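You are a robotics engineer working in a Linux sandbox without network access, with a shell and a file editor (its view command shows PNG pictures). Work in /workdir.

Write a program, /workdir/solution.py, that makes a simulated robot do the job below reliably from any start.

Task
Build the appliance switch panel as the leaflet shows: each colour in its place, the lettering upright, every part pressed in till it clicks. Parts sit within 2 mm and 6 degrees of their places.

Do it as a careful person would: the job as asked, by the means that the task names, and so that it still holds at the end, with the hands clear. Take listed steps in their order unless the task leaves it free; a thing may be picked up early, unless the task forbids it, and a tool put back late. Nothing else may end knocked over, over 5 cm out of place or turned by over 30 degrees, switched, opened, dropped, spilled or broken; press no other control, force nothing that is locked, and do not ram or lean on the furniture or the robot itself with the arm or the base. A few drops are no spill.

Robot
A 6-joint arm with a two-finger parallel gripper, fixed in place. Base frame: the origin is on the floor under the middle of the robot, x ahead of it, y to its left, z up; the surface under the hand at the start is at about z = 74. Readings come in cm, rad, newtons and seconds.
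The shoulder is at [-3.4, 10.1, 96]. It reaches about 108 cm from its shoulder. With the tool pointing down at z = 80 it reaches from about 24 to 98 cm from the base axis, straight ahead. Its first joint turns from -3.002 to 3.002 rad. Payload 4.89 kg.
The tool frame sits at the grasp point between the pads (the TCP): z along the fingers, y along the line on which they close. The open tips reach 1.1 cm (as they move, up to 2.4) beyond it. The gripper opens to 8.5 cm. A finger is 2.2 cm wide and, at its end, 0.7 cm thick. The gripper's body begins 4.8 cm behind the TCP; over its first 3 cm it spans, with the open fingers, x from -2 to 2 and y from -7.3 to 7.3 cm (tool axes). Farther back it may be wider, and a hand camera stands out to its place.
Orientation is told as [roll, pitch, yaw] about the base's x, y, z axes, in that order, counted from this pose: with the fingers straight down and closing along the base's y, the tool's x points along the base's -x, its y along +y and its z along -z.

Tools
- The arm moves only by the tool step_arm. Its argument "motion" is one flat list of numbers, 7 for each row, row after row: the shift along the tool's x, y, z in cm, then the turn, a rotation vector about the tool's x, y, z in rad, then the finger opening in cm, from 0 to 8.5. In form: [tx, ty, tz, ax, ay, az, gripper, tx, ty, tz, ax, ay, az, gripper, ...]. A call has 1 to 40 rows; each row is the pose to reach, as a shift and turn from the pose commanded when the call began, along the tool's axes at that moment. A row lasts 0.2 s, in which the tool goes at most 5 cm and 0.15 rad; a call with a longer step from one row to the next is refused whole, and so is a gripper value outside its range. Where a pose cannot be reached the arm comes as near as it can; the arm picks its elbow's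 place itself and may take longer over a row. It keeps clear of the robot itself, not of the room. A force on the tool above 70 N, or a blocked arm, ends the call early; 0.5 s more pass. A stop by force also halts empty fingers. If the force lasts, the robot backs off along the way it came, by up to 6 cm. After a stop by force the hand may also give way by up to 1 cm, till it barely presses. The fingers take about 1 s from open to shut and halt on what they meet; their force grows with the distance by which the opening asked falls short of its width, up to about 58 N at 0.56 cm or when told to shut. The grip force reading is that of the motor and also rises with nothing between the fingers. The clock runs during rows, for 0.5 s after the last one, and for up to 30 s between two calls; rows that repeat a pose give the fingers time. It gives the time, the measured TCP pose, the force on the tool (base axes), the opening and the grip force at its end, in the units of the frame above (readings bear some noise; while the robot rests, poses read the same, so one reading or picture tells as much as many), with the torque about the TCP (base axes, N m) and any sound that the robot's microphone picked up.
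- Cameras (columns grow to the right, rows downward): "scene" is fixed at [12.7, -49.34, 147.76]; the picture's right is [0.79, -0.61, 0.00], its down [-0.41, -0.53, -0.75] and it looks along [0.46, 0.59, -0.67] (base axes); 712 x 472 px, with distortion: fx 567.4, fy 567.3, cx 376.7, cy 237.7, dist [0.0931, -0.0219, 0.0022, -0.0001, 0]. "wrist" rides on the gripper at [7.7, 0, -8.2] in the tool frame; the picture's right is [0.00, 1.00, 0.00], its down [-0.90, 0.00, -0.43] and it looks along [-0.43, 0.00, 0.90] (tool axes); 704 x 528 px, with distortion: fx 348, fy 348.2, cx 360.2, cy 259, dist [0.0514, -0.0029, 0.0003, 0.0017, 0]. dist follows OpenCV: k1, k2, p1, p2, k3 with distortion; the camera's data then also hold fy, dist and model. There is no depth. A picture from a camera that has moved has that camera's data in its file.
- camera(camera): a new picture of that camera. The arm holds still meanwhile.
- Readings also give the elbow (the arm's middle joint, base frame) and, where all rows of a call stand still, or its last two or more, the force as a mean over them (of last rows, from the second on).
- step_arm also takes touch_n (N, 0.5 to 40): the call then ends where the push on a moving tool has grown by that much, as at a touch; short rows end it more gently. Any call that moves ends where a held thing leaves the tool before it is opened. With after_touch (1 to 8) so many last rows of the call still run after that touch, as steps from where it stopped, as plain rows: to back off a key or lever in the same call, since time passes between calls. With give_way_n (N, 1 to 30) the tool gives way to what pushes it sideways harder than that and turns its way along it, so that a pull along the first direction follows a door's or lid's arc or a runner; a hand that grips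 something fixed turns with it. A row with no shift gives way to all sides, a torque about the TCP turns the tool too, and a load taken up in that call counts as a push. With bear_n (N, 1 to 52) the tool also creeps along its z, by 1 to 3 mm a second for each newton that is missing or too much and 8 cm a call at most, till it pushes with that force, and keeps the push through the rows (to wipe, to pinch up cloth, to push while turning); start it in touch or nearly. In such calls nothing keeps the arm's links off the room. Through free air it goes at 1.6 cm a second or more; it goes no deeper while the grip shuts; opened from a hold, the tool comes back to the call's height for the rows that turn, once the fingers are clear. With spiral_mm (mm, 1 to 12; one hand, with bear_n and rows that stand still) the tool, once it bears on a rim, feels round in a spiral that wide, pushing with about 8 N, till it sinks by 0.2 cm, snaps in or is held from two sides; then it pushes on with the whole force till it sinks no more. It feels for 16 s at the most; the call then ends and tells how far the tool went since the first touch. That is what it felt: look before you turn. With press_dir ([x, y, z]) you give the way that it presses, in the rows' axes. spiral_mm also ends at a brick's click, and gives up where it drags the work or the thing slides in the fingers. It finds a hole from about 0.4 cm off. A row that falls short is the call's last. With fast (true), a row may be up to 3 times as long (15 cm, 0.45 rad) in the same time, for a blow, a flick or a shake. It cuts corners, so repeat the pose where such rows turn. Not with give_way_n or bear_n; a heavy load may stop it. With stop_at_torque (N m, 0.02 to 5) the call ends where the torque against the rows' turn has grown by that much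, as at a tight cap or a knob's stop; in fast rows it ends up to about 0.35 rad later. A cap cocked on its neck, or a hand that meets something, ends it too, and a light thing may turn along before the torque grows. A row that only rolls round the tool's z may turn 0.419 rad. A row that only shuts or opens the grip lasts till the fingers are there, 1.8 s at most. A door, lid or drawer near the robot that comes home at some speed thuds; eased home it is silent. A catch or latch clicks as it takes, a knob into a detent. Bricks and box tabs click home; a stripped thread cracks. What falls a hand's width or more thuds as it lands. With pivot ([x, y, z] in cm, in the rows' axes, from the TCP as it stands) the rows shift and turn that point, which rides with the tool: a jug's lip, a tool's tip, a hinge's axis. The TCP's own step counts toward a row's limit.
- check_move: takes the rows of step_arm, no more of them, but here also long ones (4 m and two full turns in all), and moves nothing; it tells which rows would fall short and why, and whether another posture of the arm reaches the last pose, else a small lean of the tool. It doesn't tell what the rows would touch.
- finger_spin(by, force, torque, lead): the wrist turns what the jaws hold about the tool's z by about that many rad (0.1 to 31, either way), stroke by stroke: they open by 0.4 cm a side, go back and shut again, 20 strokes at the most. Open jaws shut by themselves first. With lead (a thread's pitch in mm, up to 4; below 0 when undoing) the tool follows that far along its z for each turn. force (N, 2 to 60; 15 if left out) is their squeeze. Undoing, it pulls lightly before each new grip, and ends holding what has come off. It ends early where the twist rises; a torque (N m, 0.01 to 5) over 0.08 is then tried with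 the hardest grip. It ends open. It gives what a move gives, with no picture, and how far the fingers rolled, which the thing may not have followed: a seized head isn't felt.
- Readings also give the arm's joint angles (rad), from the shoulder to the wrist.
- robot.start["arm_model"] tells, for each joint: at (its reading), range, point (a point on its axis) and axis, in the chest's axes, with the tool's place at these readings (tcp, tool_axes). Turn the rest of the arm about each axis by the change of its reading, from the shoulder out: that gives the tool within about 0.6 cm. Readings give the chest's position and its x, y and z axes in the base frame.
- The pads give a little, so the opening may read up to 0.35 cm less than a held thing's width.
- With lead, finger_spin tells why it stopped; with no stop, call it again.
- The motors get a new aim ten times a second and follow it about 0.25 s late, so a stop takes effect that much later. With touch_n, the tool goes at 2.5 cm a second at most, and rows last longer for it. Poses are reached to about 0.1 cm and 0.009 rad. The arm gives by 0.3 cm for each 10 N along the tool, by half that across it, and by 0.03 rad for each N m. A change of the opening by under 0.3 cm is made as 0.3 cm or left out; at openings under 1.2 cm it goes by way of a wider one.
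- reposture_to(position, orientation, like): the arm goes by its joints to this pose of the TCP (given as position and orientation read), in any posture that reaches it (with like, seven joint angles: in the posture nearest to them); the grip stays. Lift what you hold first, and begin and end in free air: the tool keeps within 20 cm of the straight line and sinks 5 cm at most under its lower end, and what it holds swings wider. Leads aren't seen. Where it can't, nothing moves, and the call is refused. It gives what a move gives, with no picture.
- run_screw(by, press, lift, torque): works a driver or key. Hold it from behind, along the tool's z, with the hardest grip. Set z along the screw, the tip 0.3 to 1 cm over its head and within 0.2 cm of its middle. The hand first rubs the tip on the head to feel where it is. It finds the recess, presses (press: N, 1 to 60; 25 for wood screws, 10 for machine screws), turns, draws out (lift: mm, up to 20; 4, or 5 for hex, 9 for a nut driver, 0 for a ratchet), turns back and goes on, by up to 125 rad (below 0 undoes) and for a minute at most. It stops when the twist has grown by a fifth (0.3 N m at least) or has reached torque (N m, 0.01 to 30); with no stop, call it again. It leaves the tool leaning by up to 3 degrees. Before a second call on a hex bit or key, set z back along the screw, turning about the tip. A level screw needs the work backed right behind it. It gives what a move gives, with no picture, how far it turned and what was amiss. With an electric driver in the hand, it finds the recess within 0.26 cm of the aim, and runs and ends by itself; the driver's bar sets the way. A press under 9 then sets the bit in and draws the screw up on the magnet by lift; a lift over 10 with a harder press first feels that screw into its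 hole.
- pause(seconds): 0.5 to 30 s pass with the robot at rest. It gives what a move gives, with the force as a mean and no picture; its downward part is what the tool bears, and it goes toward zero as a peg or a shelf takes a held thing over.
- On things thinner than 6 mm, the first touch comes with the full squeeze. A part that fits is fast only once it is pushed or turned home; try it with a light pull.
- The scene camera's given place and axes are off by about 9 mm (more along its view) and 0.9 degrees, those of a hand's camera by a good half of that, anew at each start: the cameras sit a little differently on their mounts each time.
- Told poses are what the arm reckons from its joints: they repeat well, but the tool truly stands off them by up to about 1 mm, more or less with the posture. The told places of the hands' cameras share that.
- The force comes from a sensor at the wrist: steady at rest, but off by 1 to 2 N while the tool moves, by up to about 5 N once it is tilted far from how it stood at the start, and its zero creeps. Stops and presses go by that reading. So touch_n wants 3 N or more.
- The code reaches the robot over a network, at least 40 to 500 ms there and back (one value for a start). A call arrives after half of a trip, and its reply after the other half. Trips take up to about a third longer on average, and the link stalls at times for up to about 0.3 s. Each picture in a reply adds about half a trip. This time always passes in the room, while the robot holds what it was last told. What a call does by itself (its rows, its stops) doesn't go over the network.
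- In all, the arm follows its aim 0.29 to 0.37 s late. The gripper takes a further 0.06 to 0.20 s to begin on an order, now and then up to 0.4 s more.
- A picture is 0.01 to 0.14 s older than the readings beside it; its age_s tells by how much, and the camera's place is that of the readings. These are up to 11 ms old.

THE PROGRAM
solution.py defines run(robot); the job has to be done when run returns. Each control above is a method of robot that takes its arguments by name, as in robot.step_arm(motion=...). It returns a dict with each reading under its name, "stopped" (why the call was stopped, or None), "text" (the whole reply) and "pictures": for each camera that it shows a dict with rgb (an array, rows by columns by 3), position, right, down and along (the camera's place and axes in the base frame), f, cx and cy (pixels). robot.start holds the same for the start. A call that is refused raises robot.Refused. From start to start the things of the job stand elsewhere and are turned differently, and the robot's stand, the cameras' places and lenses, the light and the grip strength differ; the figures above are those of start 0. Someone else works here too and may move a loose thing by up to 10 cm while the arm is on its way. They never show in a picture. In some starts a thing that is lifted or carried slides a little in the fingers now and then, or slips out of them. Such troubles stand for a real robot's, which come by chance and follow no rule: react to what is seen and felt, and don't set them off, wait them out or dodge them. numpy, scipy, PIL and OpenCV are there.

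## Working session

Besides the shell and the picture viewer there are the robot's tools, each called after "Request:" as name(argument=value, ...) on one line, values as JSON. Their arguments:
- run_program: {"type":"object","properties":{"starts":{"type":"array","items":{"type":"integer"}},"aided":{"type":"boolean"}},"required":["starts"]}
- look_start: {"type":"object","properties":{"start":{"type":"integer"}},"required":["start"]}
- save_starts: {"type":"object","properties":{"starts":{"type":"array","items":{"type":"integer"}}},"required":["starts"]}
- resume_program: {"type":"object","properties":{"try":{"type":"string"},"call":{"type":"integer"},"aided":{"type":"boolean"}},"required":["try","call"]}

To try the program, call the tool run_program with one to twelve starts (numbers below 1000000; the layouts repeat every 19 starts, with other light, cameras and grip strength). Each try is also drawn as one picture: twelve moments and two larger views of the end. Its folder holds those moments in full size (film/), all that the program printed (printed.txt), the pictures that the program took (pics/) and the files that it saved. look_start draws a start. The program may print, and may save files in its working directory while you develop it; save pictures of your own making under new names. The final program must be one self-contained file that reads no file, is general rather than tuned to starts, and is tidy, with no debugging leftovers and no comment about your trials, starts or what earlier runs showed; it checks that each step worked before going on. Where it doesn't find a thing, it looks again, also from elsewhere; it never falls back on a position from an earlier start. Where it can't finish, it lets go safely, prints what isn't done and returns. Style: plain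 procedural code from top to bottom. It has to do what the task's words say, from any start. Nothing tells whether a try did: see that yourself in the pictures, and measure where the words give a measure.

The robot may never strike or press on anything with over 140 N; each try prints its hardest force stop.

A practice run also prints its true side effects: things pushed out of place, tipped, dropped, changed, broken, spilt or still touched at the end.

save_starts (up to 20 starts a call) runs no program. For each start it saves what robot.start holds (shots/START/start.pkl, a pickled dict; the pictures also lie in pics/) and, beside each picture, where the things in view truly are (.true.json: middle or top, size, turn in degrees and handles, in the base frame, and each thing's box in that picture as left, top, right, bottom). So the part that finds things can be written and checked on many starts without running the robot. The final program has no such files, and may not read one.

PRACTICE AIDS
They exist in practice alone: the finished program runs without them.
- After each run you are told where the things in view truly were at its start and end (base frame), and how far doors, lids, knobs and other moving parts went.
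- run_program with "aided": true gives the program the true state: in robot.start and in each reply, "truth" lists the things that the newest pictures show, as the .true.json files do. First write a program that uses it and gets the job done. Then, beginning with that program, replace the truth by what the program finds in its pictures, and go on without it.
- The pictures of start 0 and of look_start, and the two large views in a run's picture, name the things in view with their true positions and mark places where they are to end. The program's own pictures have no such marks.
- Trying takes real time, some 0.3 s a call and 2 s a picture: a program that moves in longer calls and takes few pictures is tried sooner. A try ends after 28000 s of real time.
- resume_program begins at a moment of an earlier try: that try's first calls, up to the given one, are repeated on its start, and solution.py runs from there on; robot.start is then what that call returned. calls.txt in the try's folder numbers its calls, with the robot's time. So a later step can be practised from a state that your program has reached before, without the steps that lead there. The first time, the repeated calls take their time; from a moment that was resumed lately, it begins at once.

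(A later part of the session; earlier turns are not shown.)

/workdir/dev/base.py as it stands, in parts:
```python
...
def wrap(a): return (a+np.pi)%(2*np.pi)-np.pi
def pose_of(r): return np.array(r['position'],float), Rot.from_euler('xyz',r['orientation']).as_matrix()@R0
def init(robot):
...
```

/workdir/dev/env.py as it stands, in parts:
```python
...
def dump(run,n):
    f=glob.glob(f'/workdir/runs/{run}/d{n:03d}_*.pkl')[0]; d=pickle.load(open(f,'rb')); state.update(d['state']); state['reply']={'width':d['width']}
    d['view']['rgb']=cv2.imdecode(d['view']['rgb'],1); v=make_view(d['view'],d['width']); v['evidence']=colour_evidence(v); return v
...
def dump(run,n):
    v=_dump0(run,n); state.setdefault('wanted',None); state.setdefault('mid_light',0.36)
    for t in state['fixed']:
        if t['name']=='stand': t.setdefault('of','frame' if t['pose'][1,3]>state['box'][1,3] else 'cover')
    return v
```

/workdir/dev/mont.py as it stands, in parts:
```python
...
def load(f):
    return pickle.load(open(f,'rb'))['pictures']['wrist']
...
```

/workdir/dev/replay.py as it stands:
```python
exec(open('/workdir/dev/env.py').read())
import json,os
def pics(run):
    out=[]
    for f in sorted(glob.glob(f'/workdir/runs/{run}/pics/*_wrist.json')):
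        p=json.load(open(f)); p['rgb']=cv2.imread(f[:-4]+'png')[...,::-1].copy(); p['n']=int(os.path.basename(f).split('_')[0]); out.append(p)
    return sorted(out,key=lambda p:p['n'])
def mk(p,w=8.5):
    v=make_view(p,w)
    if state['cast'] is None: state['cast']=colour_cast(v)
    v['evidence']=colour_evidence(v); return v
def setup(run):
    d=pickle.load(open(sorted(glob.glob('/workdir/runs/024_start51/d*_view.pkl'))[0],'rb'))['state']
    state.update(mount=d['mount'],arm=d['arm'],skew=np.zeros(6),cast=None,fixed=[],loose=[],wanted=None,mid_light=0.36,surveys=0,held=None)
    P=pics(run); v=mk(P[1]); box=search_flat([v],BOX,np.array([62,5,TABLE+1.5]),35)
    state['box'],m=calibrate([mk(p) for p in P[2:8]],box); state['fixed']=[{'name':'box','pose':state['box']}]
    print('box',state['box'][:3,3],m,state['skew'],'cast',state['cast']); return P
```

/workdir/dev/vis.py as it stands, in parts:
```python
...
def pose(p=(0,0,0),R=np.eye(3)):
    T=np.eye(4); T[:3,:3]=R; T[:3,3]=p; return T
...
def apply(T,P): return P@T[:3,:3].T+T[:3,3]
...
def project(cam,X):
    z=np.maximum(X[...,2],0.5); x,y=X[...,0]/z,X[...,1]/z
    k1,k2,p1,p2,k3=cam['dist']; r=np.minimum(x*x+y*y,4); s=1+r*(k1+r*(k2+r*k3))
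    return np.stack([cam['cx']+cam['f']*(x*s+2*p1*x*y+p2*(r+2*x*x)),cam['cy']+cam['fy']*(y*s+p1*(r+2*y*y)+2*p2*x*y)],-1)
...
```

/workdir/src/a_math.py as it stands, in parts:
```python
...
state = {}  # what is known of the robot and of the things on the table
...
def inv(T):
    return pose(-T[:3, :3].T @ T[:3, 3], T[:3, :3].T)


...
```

```bash
cd /workdir && cat > dev/check034.py <<'EOF'
exec(open('/workdir/dev/replay.py').read())
import sys
rows=[]
for s in (139,140,141,142,143,144,145,147,148,149):
    run=f'034_start{s}'
    P=setup(run); box=state['box']
    over=[]
    for p in P[8:]:
        cam=pose(p['position'],np.c_[p['right'],p['down'],p['along']])
        tool=cam@inv(state['mount'])
        loc=apply(inv(box),tool[:3,3])
        if abs(loc[0])<6 and abs(loc[1])<6 and loc[2]<14: over.append((p,loc))
    print(s,len(over),[(p['n'],tuple(np.round(l[:2]).astype(int).tolist())) for p,l in over])
    pickle.dump((box,[(p['n'],l) for p,l in over],state['skew']),open(f'/tmp/over_{s}.pkl','wb'))
    tiles=[]
    for p,l in over[:8]:
        if l[2]<6.5 and not (l[0]>2 and l[1]<-2): continue
        v=mk(p); uv=project(v,apply(box,np.array([[0,0,1.5]])))[0]
        x,y=int(uv[0]),int(uv[1])
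        im=cv2.copyMakeBorder(p['rgb'],200,200,200,200,cv2.BORDER_CONSTANT)[y+200-150:y+200+150,x+200-200:x+200+200].copy()
        cv2.putText(im,f"{s} #{p['n']}",(4,16),0,0.55,(255,255,0),2); tiles.append(im)
    tiles=(tiles+[np.zeros((300,400,3),np.uint8)]*4)[:4]
    rows.append(np.hstack(tiles))
cv2.imwrite('/tmp/hidden_a.png',np.vstack(rows[:5])[...,::-1]); cv2.imwrite('/tmp/hidden_b.png',np.vstack(rows[5:])[...,::-1])
EOF
python3 dev/check034.py
```

```text
box [57.477  6.028 73.953] 0.9202175883952856 [-0.32   0.066  1.385  0.009  0.001 -0.003] cast [-0.05  -0.028]
139 17 [(52, (-2, 2)), (75, (-2, -2)), (94, (3, 3)), (113, (3, -3)), (132, (0, 0)), (188, (3, 4)), (222, (3, 1)), (256, (3, -1)), (290, (3, -4)), (324, (-3, 4)), (368, (-3, 1)), (400, (-3, -1)), (443, (-3, -4)), (464, (0, 0)), (486, (-3, 4)), (501, (-3, 1)), (518, (-3, -4))]
box [72.453  5.995 73.936] 0.8888888888888888 [ 0.122 -0.32  -0.005 -0.008  0.004  0.002] cast [0.053 0.038]
140 17 [(51, (-2, 2)), (71, (-2, -3)), (90, (3, 3)), (111, (3, -3)), (131, (0, 0)), (176, (3, 4)), (210, (3, 1)), (245, (3, -1)), (279, (3, -4)), (313, (-3, 4)), (347, (-3, 1)), (393, (-3, -1)), (425, (-3, -4)), (446, (0, 0)), (468, (-3, 4)), (484, (-3, 1)), (502, (-3, -4))]
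box [62.516  1.    74.025] 0.930984274898078 [-0.52   0.062 -0.138 -0.001  0.005 -0.011] cast [-0.061 -0.042]
141 19 [(51, (-2, 2)), (71, (-2, -2)), (91, (3, 3)), (111, (3, -3)), (129, (0, 0)), (134, (0, 0)), (166, (3, 4)), (214, (3, 1)), (269, (3, -1)), (304, (3, -4)), (337, (-3, 4)), (369, (-3, 1)), (403, (-3, -1)), (436, (-3, -4)), (465, (0, 0)), (486, (-3, 4)), (490, (-3, 4)), (506, (-3, 1)), (525, (-3, -4))]
box [62.489  6.041 73.955] 0.934483767183387 [-0.328 -0.019  0.355 -0.014 -0.002 -0.004] cast [ 0.001 -0.001]
142 18 [(52, (-2, 2)), (75, (-2, -2)), (96, (3, 3)), (117, (3, -3)), (136, (0, 0)), (168, (3, 4)), (217, (3, 1)), (251, (3, -1)), (284, (3, -4)), (316, (-3, 4)), (350, (-3, 1)), (384, (-3, -1)), (416, (-3, -4)), (437, (0, 0)), (459, (-3, 4)), (476, (-3, 1)), (493, (-3, -4)), (497, (-3, -4))]
box [72.454 -4.016 73.988] 0.9015151515151515 [ 0.008  0.033  0.129 -0.004  0.001  0.008] cast [ 0.008 -0.012]
143 18 [(51, (-2, 2)), (71, (-2, -2)), (89, (3, 3)), (108, (3, -3)), (127, (0, 0)), (184, (3, 4)), (232, (3, 1)), (265, (3, -1)), (298, (3, -4)), (333, (-3, 4)), (376, (-3, 1)), (408, (-3, -1)), (440, (-3, -4)), (461, (0, 0)), (482, (-3, 4)), (499, (-3, 1)), (516, (-3, -4)), (520, (-3, -4))]
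box [67.577 11.062 73.987] 0.8731563421828908 [ 0.473 -0.229  0.397 -0.009 -0.002 -0.   ] cast [-0.016 -0.02 ]
144 17 [(51, (-2, 2)), (70, (-2, -2)), (90, (3, 3)), (109, (3, -3)), (129, (0, 0)), (173, (3, 4)), (208, (3, 1)), (241, (3, -1)), (273, (3, -4)), (308, (-3, 4)), (353, (-3, 1)), (383, (-3, -1)), (416, (-3, -4)), (438, (0, 0)), (458, (-3, 4)), (475, (-3, 1)), (492, (-3, -4))]
box [67.493 11.033 73.966] 0.9442651804048108 [-0.463  0.305 -0.313 -0.003 -0.005 -0.01 ] cast [-0.038 -0.023]
145 17 [(51, (-2, 2)), (71, (-2, -2)), (106, (3, 3)), (126, (3, -3)), (144, (0, 0)), (186, (3, 4)), (221, (3, 1)), (265, (3, -1)), (300, (3, -4)), (333, (-3, 4)), (366, (-3, 1)), (412, (-3, -1)), (445, (-3, -4)), (466, (0, 0)), (488, (-3, 4)), (505, (-3, 1)), (522, (-3, -4))]
box [62.456 10.995 73.937] 0.9160594578839988 [-0.225  0.285  0.662 -0.008  0.005 -0.002] cast [0.03  0.029]
147 17 [(51, (-2, 2)), (71, (-2, -2)), (91, (3, 3)), (111, (3, -3)), (130, (0, 0)), (174, (3, 4)), (208, (3, 1)), (242, (3, -1)), (288, (3, -4)), (321, (-3, 4)), (355, (-3, 1)), (388, (-3, -1)), (420, (-3, -4)), (441, (0, 0)), (463, (-3, 4)), (481, (-3, 1)), (498, (-3, -4))]
box [57.564  5.933 73.982] 0.9231855408076814 [ 0.496  0.672 -1.469 -0.    -0.006 -0.001] cast [-0.032 -0.069]
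148 20 [(63, (-2, 2)), (82, (-2, -3)), (101, (3, 3)), (121, (3, -3)), (138, (0, 0)), (143, (0, 0)), (175, (3, 4)), (210, (3, 1)), (245, (3, -1)), (278, (3, -4)), (323, (-3, 4)), (357, (-3, 1)), (390, (-3, -1)), (423, (-3, -4)), (443, (0, 0)), (465, (-3, 4)), (469, (-3, 4)), (487, (-3, 1)), (491, (-3, 1)), (507, (-3, -4))]
box [67.474 11.005 73.958] 0.916098428698488 [ 0.109  0.42   0.598 -0.004 -0.001  0.012] cast [ 0.014 -0.04 ]
149 17 [(51, (-2, 2)), (70, (-2, -2)), (91, (3, 3)), (112, (3, -3)), (133, (0, 0)), (180, (3, 4)), (227, (3, 1)), (261, (3, -1)), (294, (3, -4)), (327, (-3, 4)), (360, (-3, 1)), (396, (-3, -1)), (440, (-3, -4)), (490, (-3, 4)), (494, (-3, 4)), (510, (-3, 1)), (528, (-3, -4))]Traceback (most recent call last):
  File "/workdir/dev/check034.py", line 24, in <module>
    cv2.imwrite('/tmp/hidden_a.png',np.vstack(rows[:5])[...,::-1]); cv2.imwrite('/tmp/hidden_b.png',np.vstack(rows[5:])[...,::-1])
                                    ~~~~~~~~~^^^^^^^^^^
    return _nx.concatenate(arrs, 0, dtype=dtype, casting=casting)
           ~~~~~~~~~~~~~~~^^^^^^^^^^^^^^^^^^^^^^^^^^^^^^^^^^^^^^^
ValueError: all the input array dimensions except for the concatenation axis must match exactly, but along dimension 1, the array at index 0 has size 1600 and the array at index 1 has size 1572
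```

```bash
cd /workdir && sed -i 's/cv2.copyMakeBorder(p\[.rgb.\],200,200,200,200,cv2.BORDER_CONSTANT)\[y+200-150:y+200+150,x+200-200:x+200+200\]/cv2.copyMakeBorder(p["rgb"],600,600,600,600,cv2.BORDER_CONSTANT)[y+600-150:y+600+150,x+600-200:x+600+200]/' dev/check034.py && cat > /tmp/l149.py <<'EOF'
exec(open('/workdir/dev/replay.py').read())
P=setup('034_start149'); box=state['box']
for p in P:
    if p['n']>420:
        cam=pose(p['position'],np.c_[p['right'],p['down'],p['along']]); tool=cam@inv(state['mount'])
        print(p['n'],np.round(apply(inv(box),tool[:3,3]),1))
EOF
python3 /tmp/l149.py; ls runs/034_start149/pics | tail -40 | tr '\n' ' '; grep -c camera runs/034_start149/calls.txt; tail -95 runs/034_start149/calls.txt | tr '\n' ';'
```

```text
box [67.474 11.005 73.958] 0.916098428698488 [ 0.109  0.42   0.598 -0.004 -0.001  0.012] cast [ 0.014 -0.04 ]
432 [13.1 18.2 11.5]
436 [12.1 17.9  4.7]
440 [-3.1 -3.7 13.1]
452 [ 14.9 -23.1  18.1]
456 [ 15.9 -23.6   3.8]
462 [-0.8 -0.8 18. ]
464 [-2.2 -2.2 24.8]
466 [-0.7  1.  21.5]
468 [-0.2 -2.3 21.5]
471 [-1.8 -0.8 21.5]
482 [14.9  0.5 10.6]
486 [13.9  0.5  2.9]
490 [-3.2  3.8 11.7]
494 [-3.1  3.7 11.8]
502 [ 4.2 43.4 10.5]
506 [ 4.8 43.9  2.9]
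510 [-3.1  1.2 11.8]
519 [ 2.5 49.6 10.8]
524 [ 3.  50.   3.6]
528 [-3.2 -3.8 12.4]
432_wrist.json 432_wrist.png 436_wrist.json 436_wrist.png 440_wrist.json 440_wrist.png 452_wrist.json 452_wrist.png 456_wrist.json 456_wrist.png 462_wrist.json 462_wrist.png 464_wrist.json 464_wrist.png 466_wrist.json 466_wrist.png 468_wrist.json 468_wrist.png 471_wrist.json 471_wrist.png 482_wrist.json 482_wrist.png 486_wrist.json 486_wrist.png 490_wrist.json 490_wrist.png 494_wrist.json 494_wrist.png 502_wrist.json 502_wrist.png 506_wrist.json 506_wrist.png 510_wrist.json 510_wrist.png 519_wrist.json 519_wrist.png 524_wrist.json 524_wrist.png 528_wrist.json 528_wrist.png 83
393 829.7 s camera;394 834.1 s step_arm;395 835.3 s step_arm;396 836.5 s step_arm;397 837.6 s step_arm;398 838.9 s step_arm;399 840.0 s step_arm;400 841.0 s step_arm;401 842.8 s step_arm;402 844.2 s step_arm;403 848.8 s step_arm;404 849.0 s camera;405 853.7 s step_arm;406 857.3 s step_arm;407 858.9 s step_arm;408 859.0 s camera;409 860.6 s step_arm;410 861.8 s step_arm;411 864.9 s step_arm;412 866.1 s step_arm;413 871.5 s step_arm;414 871.7 s camera;415 874.1 s step_arm;416 874.3 s camera;417 879.0 s step_arm;418 879.2 s camera;419 885.1 s step_arm;420 885.2 s camera;421 889.1 s step_arm;422 889.2 s camera;423 899.1 s step_arm;424 902.7 s step_arm;425 903.9 s step_arm;426 905.1 s step_arm;427 906.3 s step_arm;428 907.5 s step_arm;429 908.7 s step_arm;430 910.3 s step_arm;431 911.5 s step_arm;432 915.0 s step_arm;433 915.2 s camera;434 918.4 s step_arm;435 921.8 s step_arm;436 923.2 s step_arm;437 923.4 s camera;438 924.9 s step_arm;439 926.3 s step_arm;440 930.2 s step_arm;441 930.4 s camera;442 933.2 s step_arm;443 934.2 s step_arm;444 935.8 s step_arm;445 935.9 s camera;446 939.0 s step_arm;447 942.4 s step_arm;448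 943.4 s step_arm;449 944.6 s step_arm;450 946.0 s step_arm;451 950.6 s step_arm;452 950.8 s camera;453 953.7 s step_arm;454 957.3 s step_arm;455 958.9 s step_arm;456 959.1 s camera;457 960.6 s step_arm;458 961.8 s step_arm;459 966.1 s step_arm;460 966.2 s camera;461 970.0 s step_arm;462 971.2 s step_arm;463 972.3 s step_arm;464 973.5 s step_arm;465 974.9 s step_arm;466 976.1 s step_arm;467 977.5 s step_arm;468 982.5 s step_arm;469 982.7 s camera;470 987.3 s step_arm;471 990.9 s step_arm;472 992.5 s step_arm;473 992.7 s camera;474 994.2 s step_arm;475 995.4 s step_arm;476 1000.3 s step_arm;477 1000.5 s camera;478 1004.0 s step_arm;479 1005.2 s step_arm;480 1006.4 s step_arm;481 1007.6 s step_arm;482 1008.6 s step_arm;483 1009.8 s step_arm;484 1011.2 s step_arm;485 1012.2 s step_arm;486 1013.6 s step_arm;487 1018.4 s step_arm;
```

View /workdir/runs/034_start149/film.png

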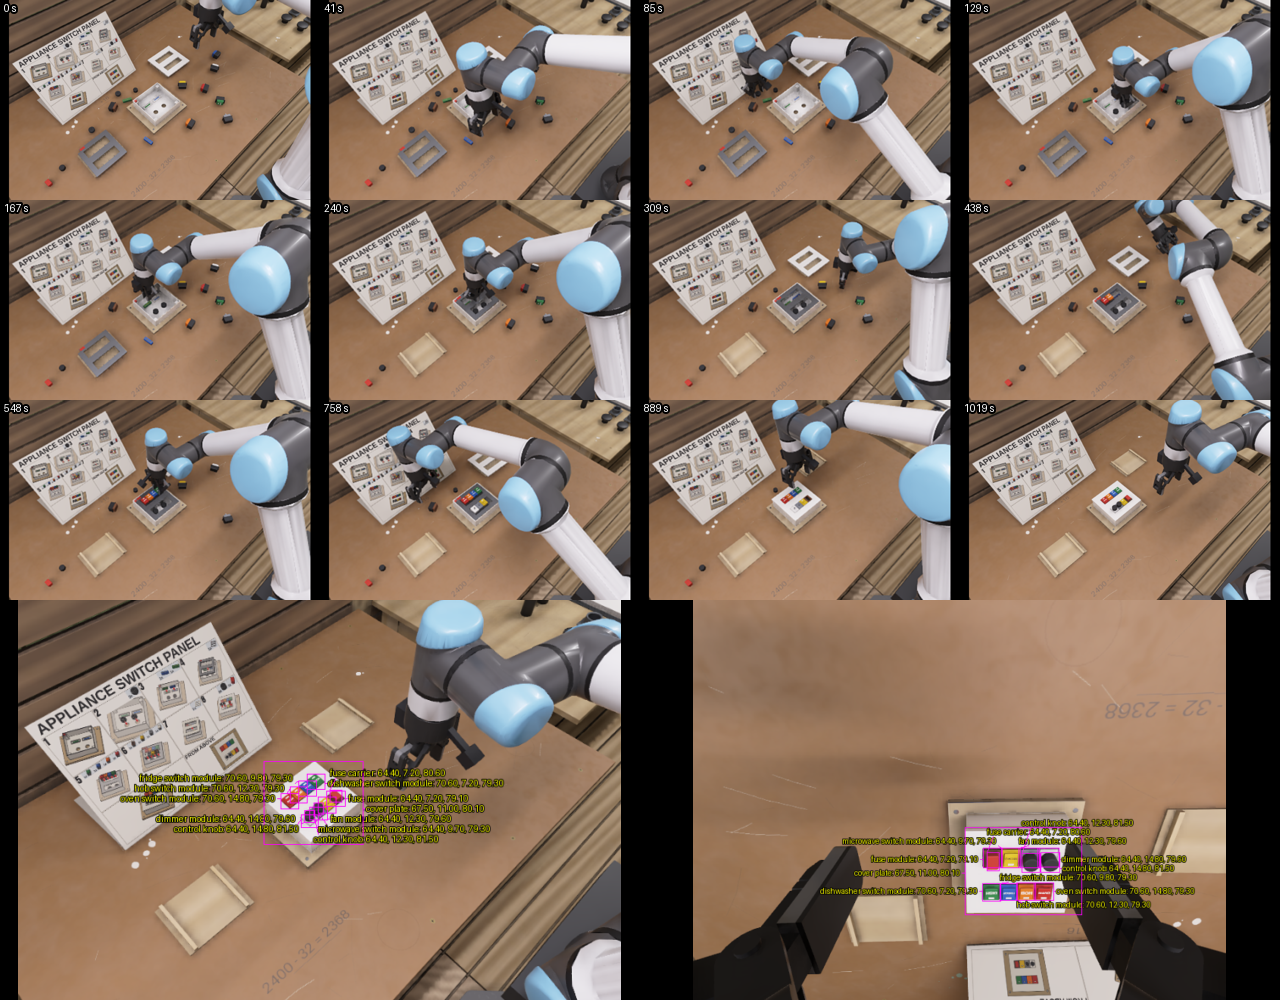

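```bash
cd /workdir && python3 dev/check034.py >/dev/null; python3 -c "
import cv2,numpy as np
ims=[cv2.resize(cv2.imread(f'runs/034_start149/pics/{n}_wrist.png'),(616,462)) for n in (456,462,466,490)]
cv2.imwrite('/tmp/c149.png',np.vstack([np.hstack(ims[:2]),np.hstack(ims[2:])]))"
```

```text
(no output)
```

View /tmp/c149.png

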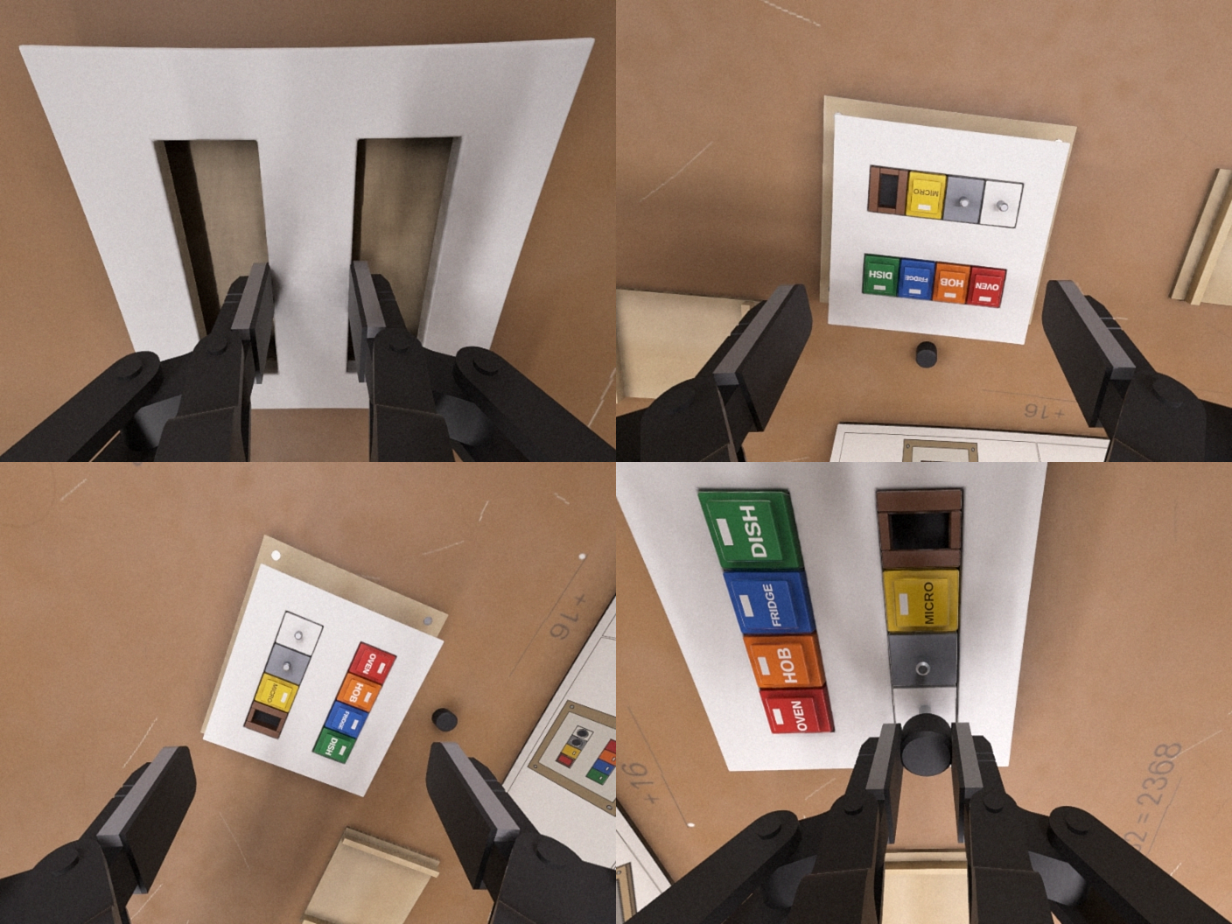

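View /tmp/hidden_a.png

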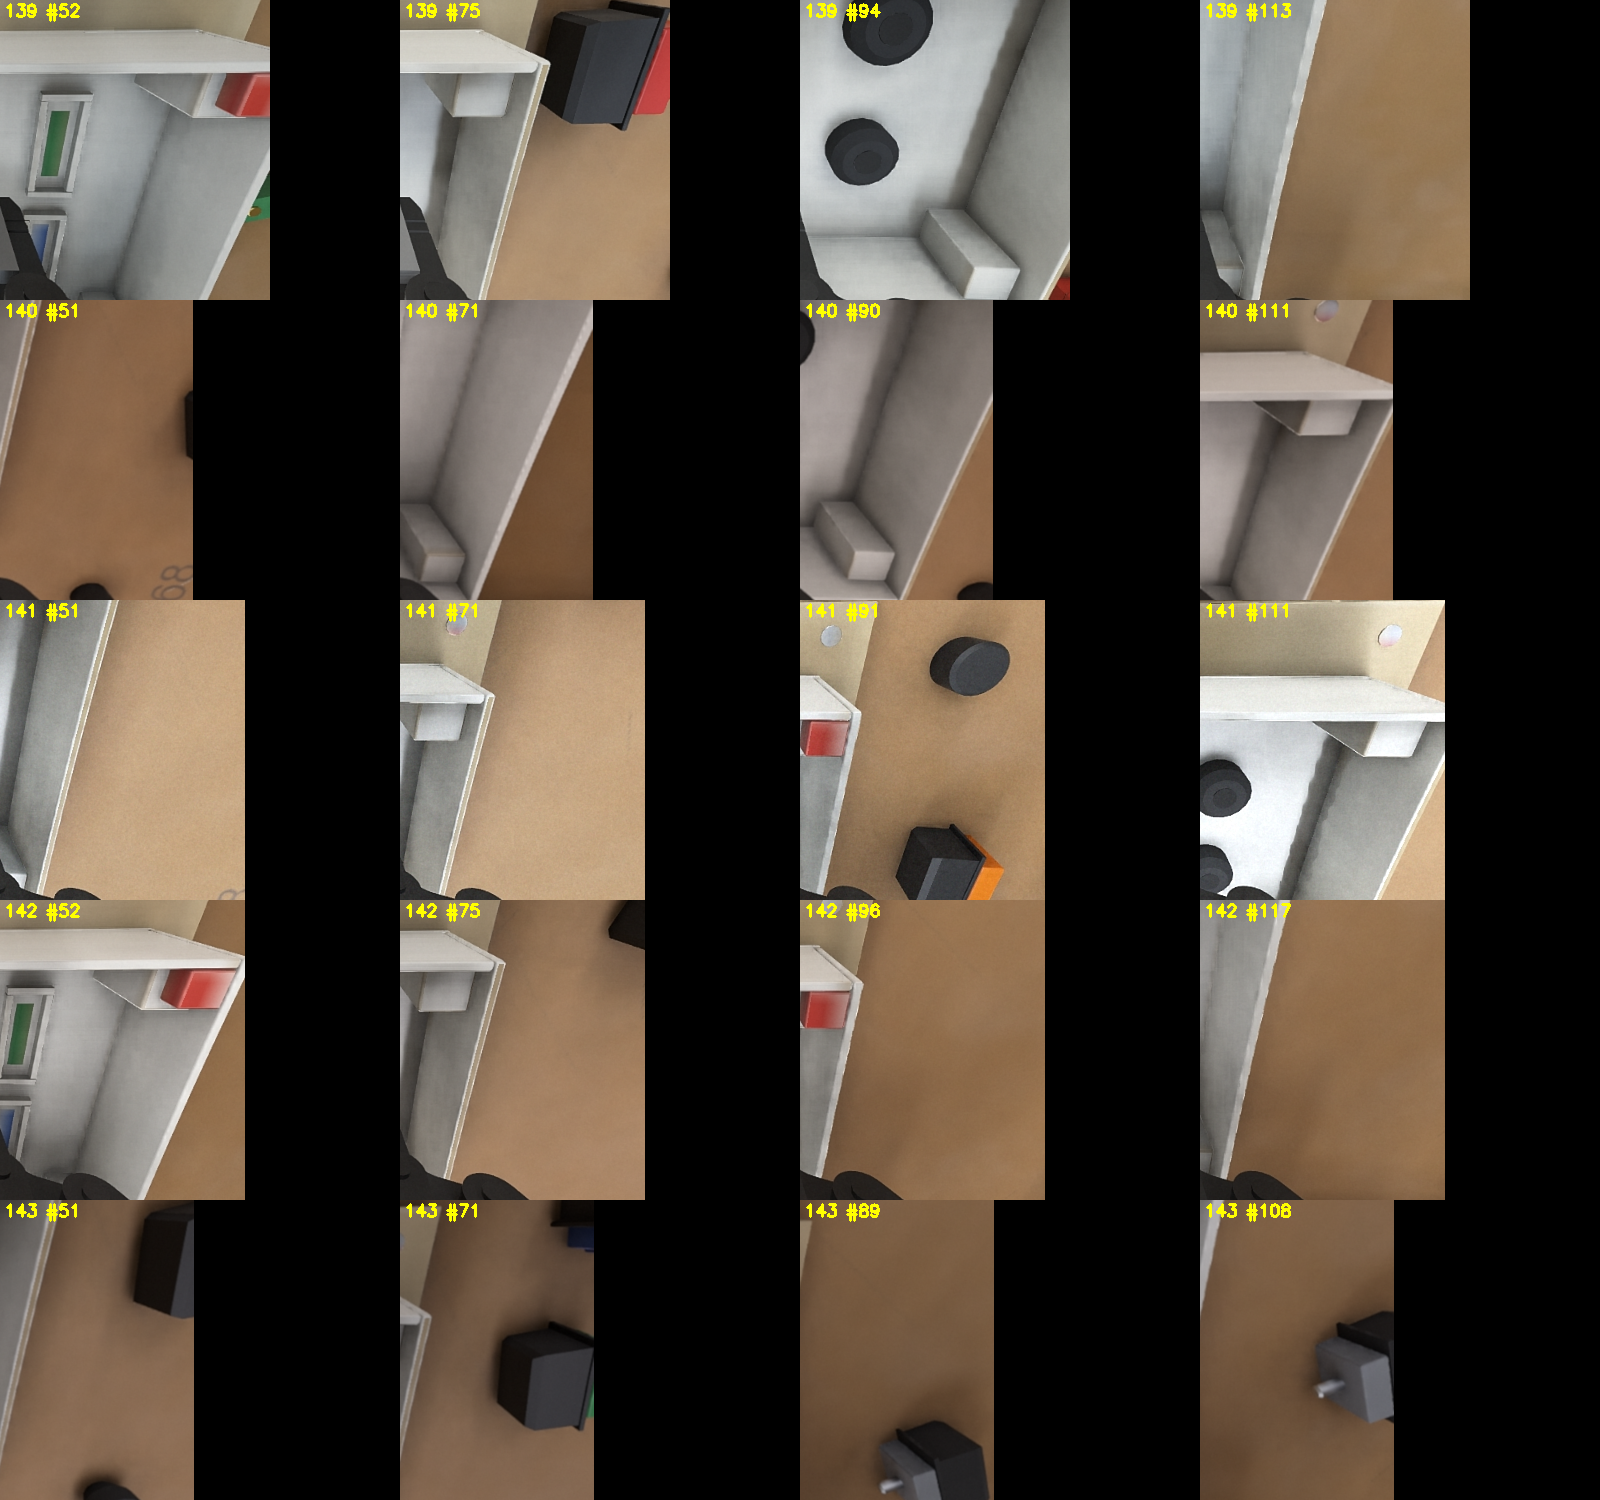

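View /tmp/hidden_b.png

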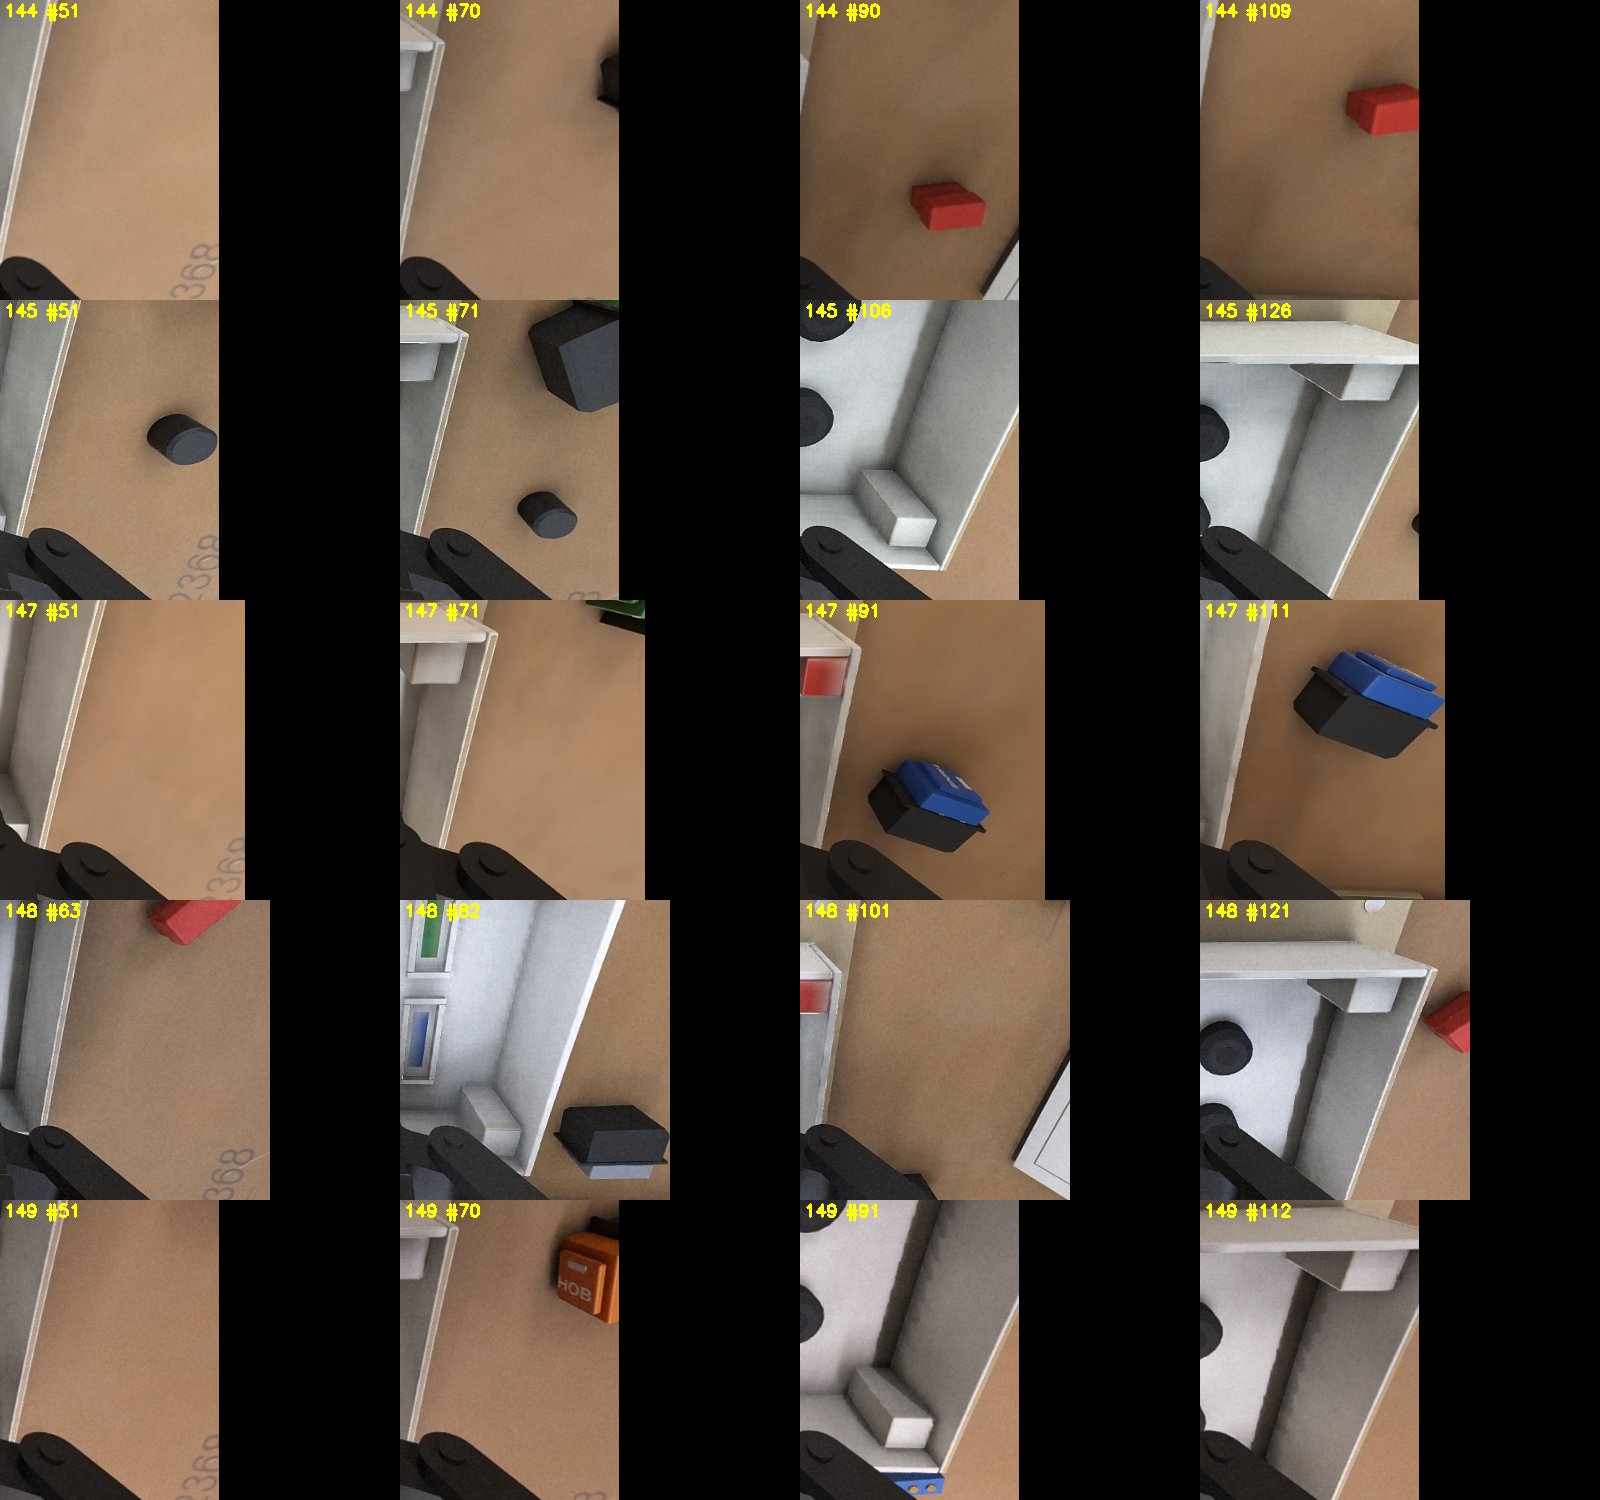

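```bash
cd /workdir && sed -n 387,442p solution.py; cat > /tmp/sheet.py <<'EOF'
import pickle,cv2,numpy as np
rows=[]
for s in (139,140,141,142,143,144,145,147,148,149):
    box,over,sk=pickle.load(open(f'/tmp/over_{s}.pkl','rb'))
    ns=[over[3][0],over[4][0],[n for n,l in over[4:] if l[0]>2][0]]
    t=[]
    for n in ns:
        im=cv2.resize(cv2.imread(f'/workdir/runs/034_start{s}/pics/{n:03d}_wrist.png')[:440],(528,330),interpolation=cv2.INTER_AREA)
        cv2.putText(im,f"{s} #{n}",(4,16),0,0.55,(0,255,255),2); t.append(im)
    rows.append(np.hstack(t))
cv2.imwrite('/tmp/hidden_c.png',np.vstack(rows[:5])); cv2.imwrite('/tmp/hidden_d.png',np.vstack(rows[5:]))
EOF
python3 /tmp/sheet.py
```

```text
def camera_pose(view, skew):
    return view["told"] @ pose(skew[:3], rot(skew[3:]))


def project(view, points):
    """Pixels of points that are given in the camera's frame."""
    depth = np.maximum(points[..., 2], 0.5)
    x, y = points[..., 0] / depth, points[..., 1] / depth
    k1, k2, p1, p2, k3 = view["dist"]
    r = np.minimum(x * x + y * y, 4)
    s = 1 + r * (k1 + r * (k2 + r * k3))
    return np.stack([view["cx"] + view["f"] * (x * s + 2 * p1 * x * y + p2 * (r + 2 * x * x)),
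                     view["cy"] + view["fy"] * (y * s + p1 * (r + 2 * y * y) + 2 * p2 * x * y)], -1)


def pixels(view, points):
    return project(view, apply(inv(view["eye"]), points))


def on_level(view, uv, height):
    """Where the rays of these pixels meet a level plane."""
    K = np.array([[view["f"], 0, view["cx"]], [0, view["fy"], view["cy"]], [0, 0, 1]])
    flat = cv2.undistortPoints(np.array(uv, float).reshape(-1, 1, 2), K, np.array(view["dist"]))[:, 0]
    eye = view["eye"]
    rays = np.c_[flat, np.ones(len(flat))] @ eye[:3, :3].T
    return eye[:3, 3] + rays * ((height - eye[2, 3]) / np.minimum(rays[:, 2], -1e-3))[:, None]


def paint(canvas, uv, value=1):
    hull = cv2.convexHull(np.round(np.clip(uv, -2000, 2000) * 16).astype(np.int32))
    cv2.fillConvexPoly(canvas, hull, value, cv2.LINE_8, 4)


def block_out(view, pieces, margin=3):
    """The same view, with the convex pieces given by their corners left out of account."""
    mask = np.zeros(view["free"].shape, np.uint8)
    eye = inv(view["eye"])
    for corners in pieces:
        local = apply(eye, corners)
        if local[:, 2].max() > 1:
            paint(mask, project(view, local))
    mask = cv2.dilate(mask, np.ones((2 * margin + 1,) * 2, np.uint8))
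    return {**view, "free": view["free"] & (mask == 0)}


def make_view(picture, opening):
    view = dict(picture)
    view["told"] = pose(picture["position"], np.c_[picture["right"], picture["down"], picture["along"]])
    view["tool"] = view["told"] @ inv(state["mount"])
    view["eye"] = camera_pose(view, state["skew"])
    view["image"] = cv2.GaussianBlur(np.asarray(picture["rgb"], np.float32), (0, 0), 0.8)
    view["free"] = np.ones(view["image"].shape[:2], bool)
    margin = 3 if state["skew"].any() else 20
    return block_out(view, [apply(view["tool"], piece) for piece in finger_outlines(opening)], margin)
```

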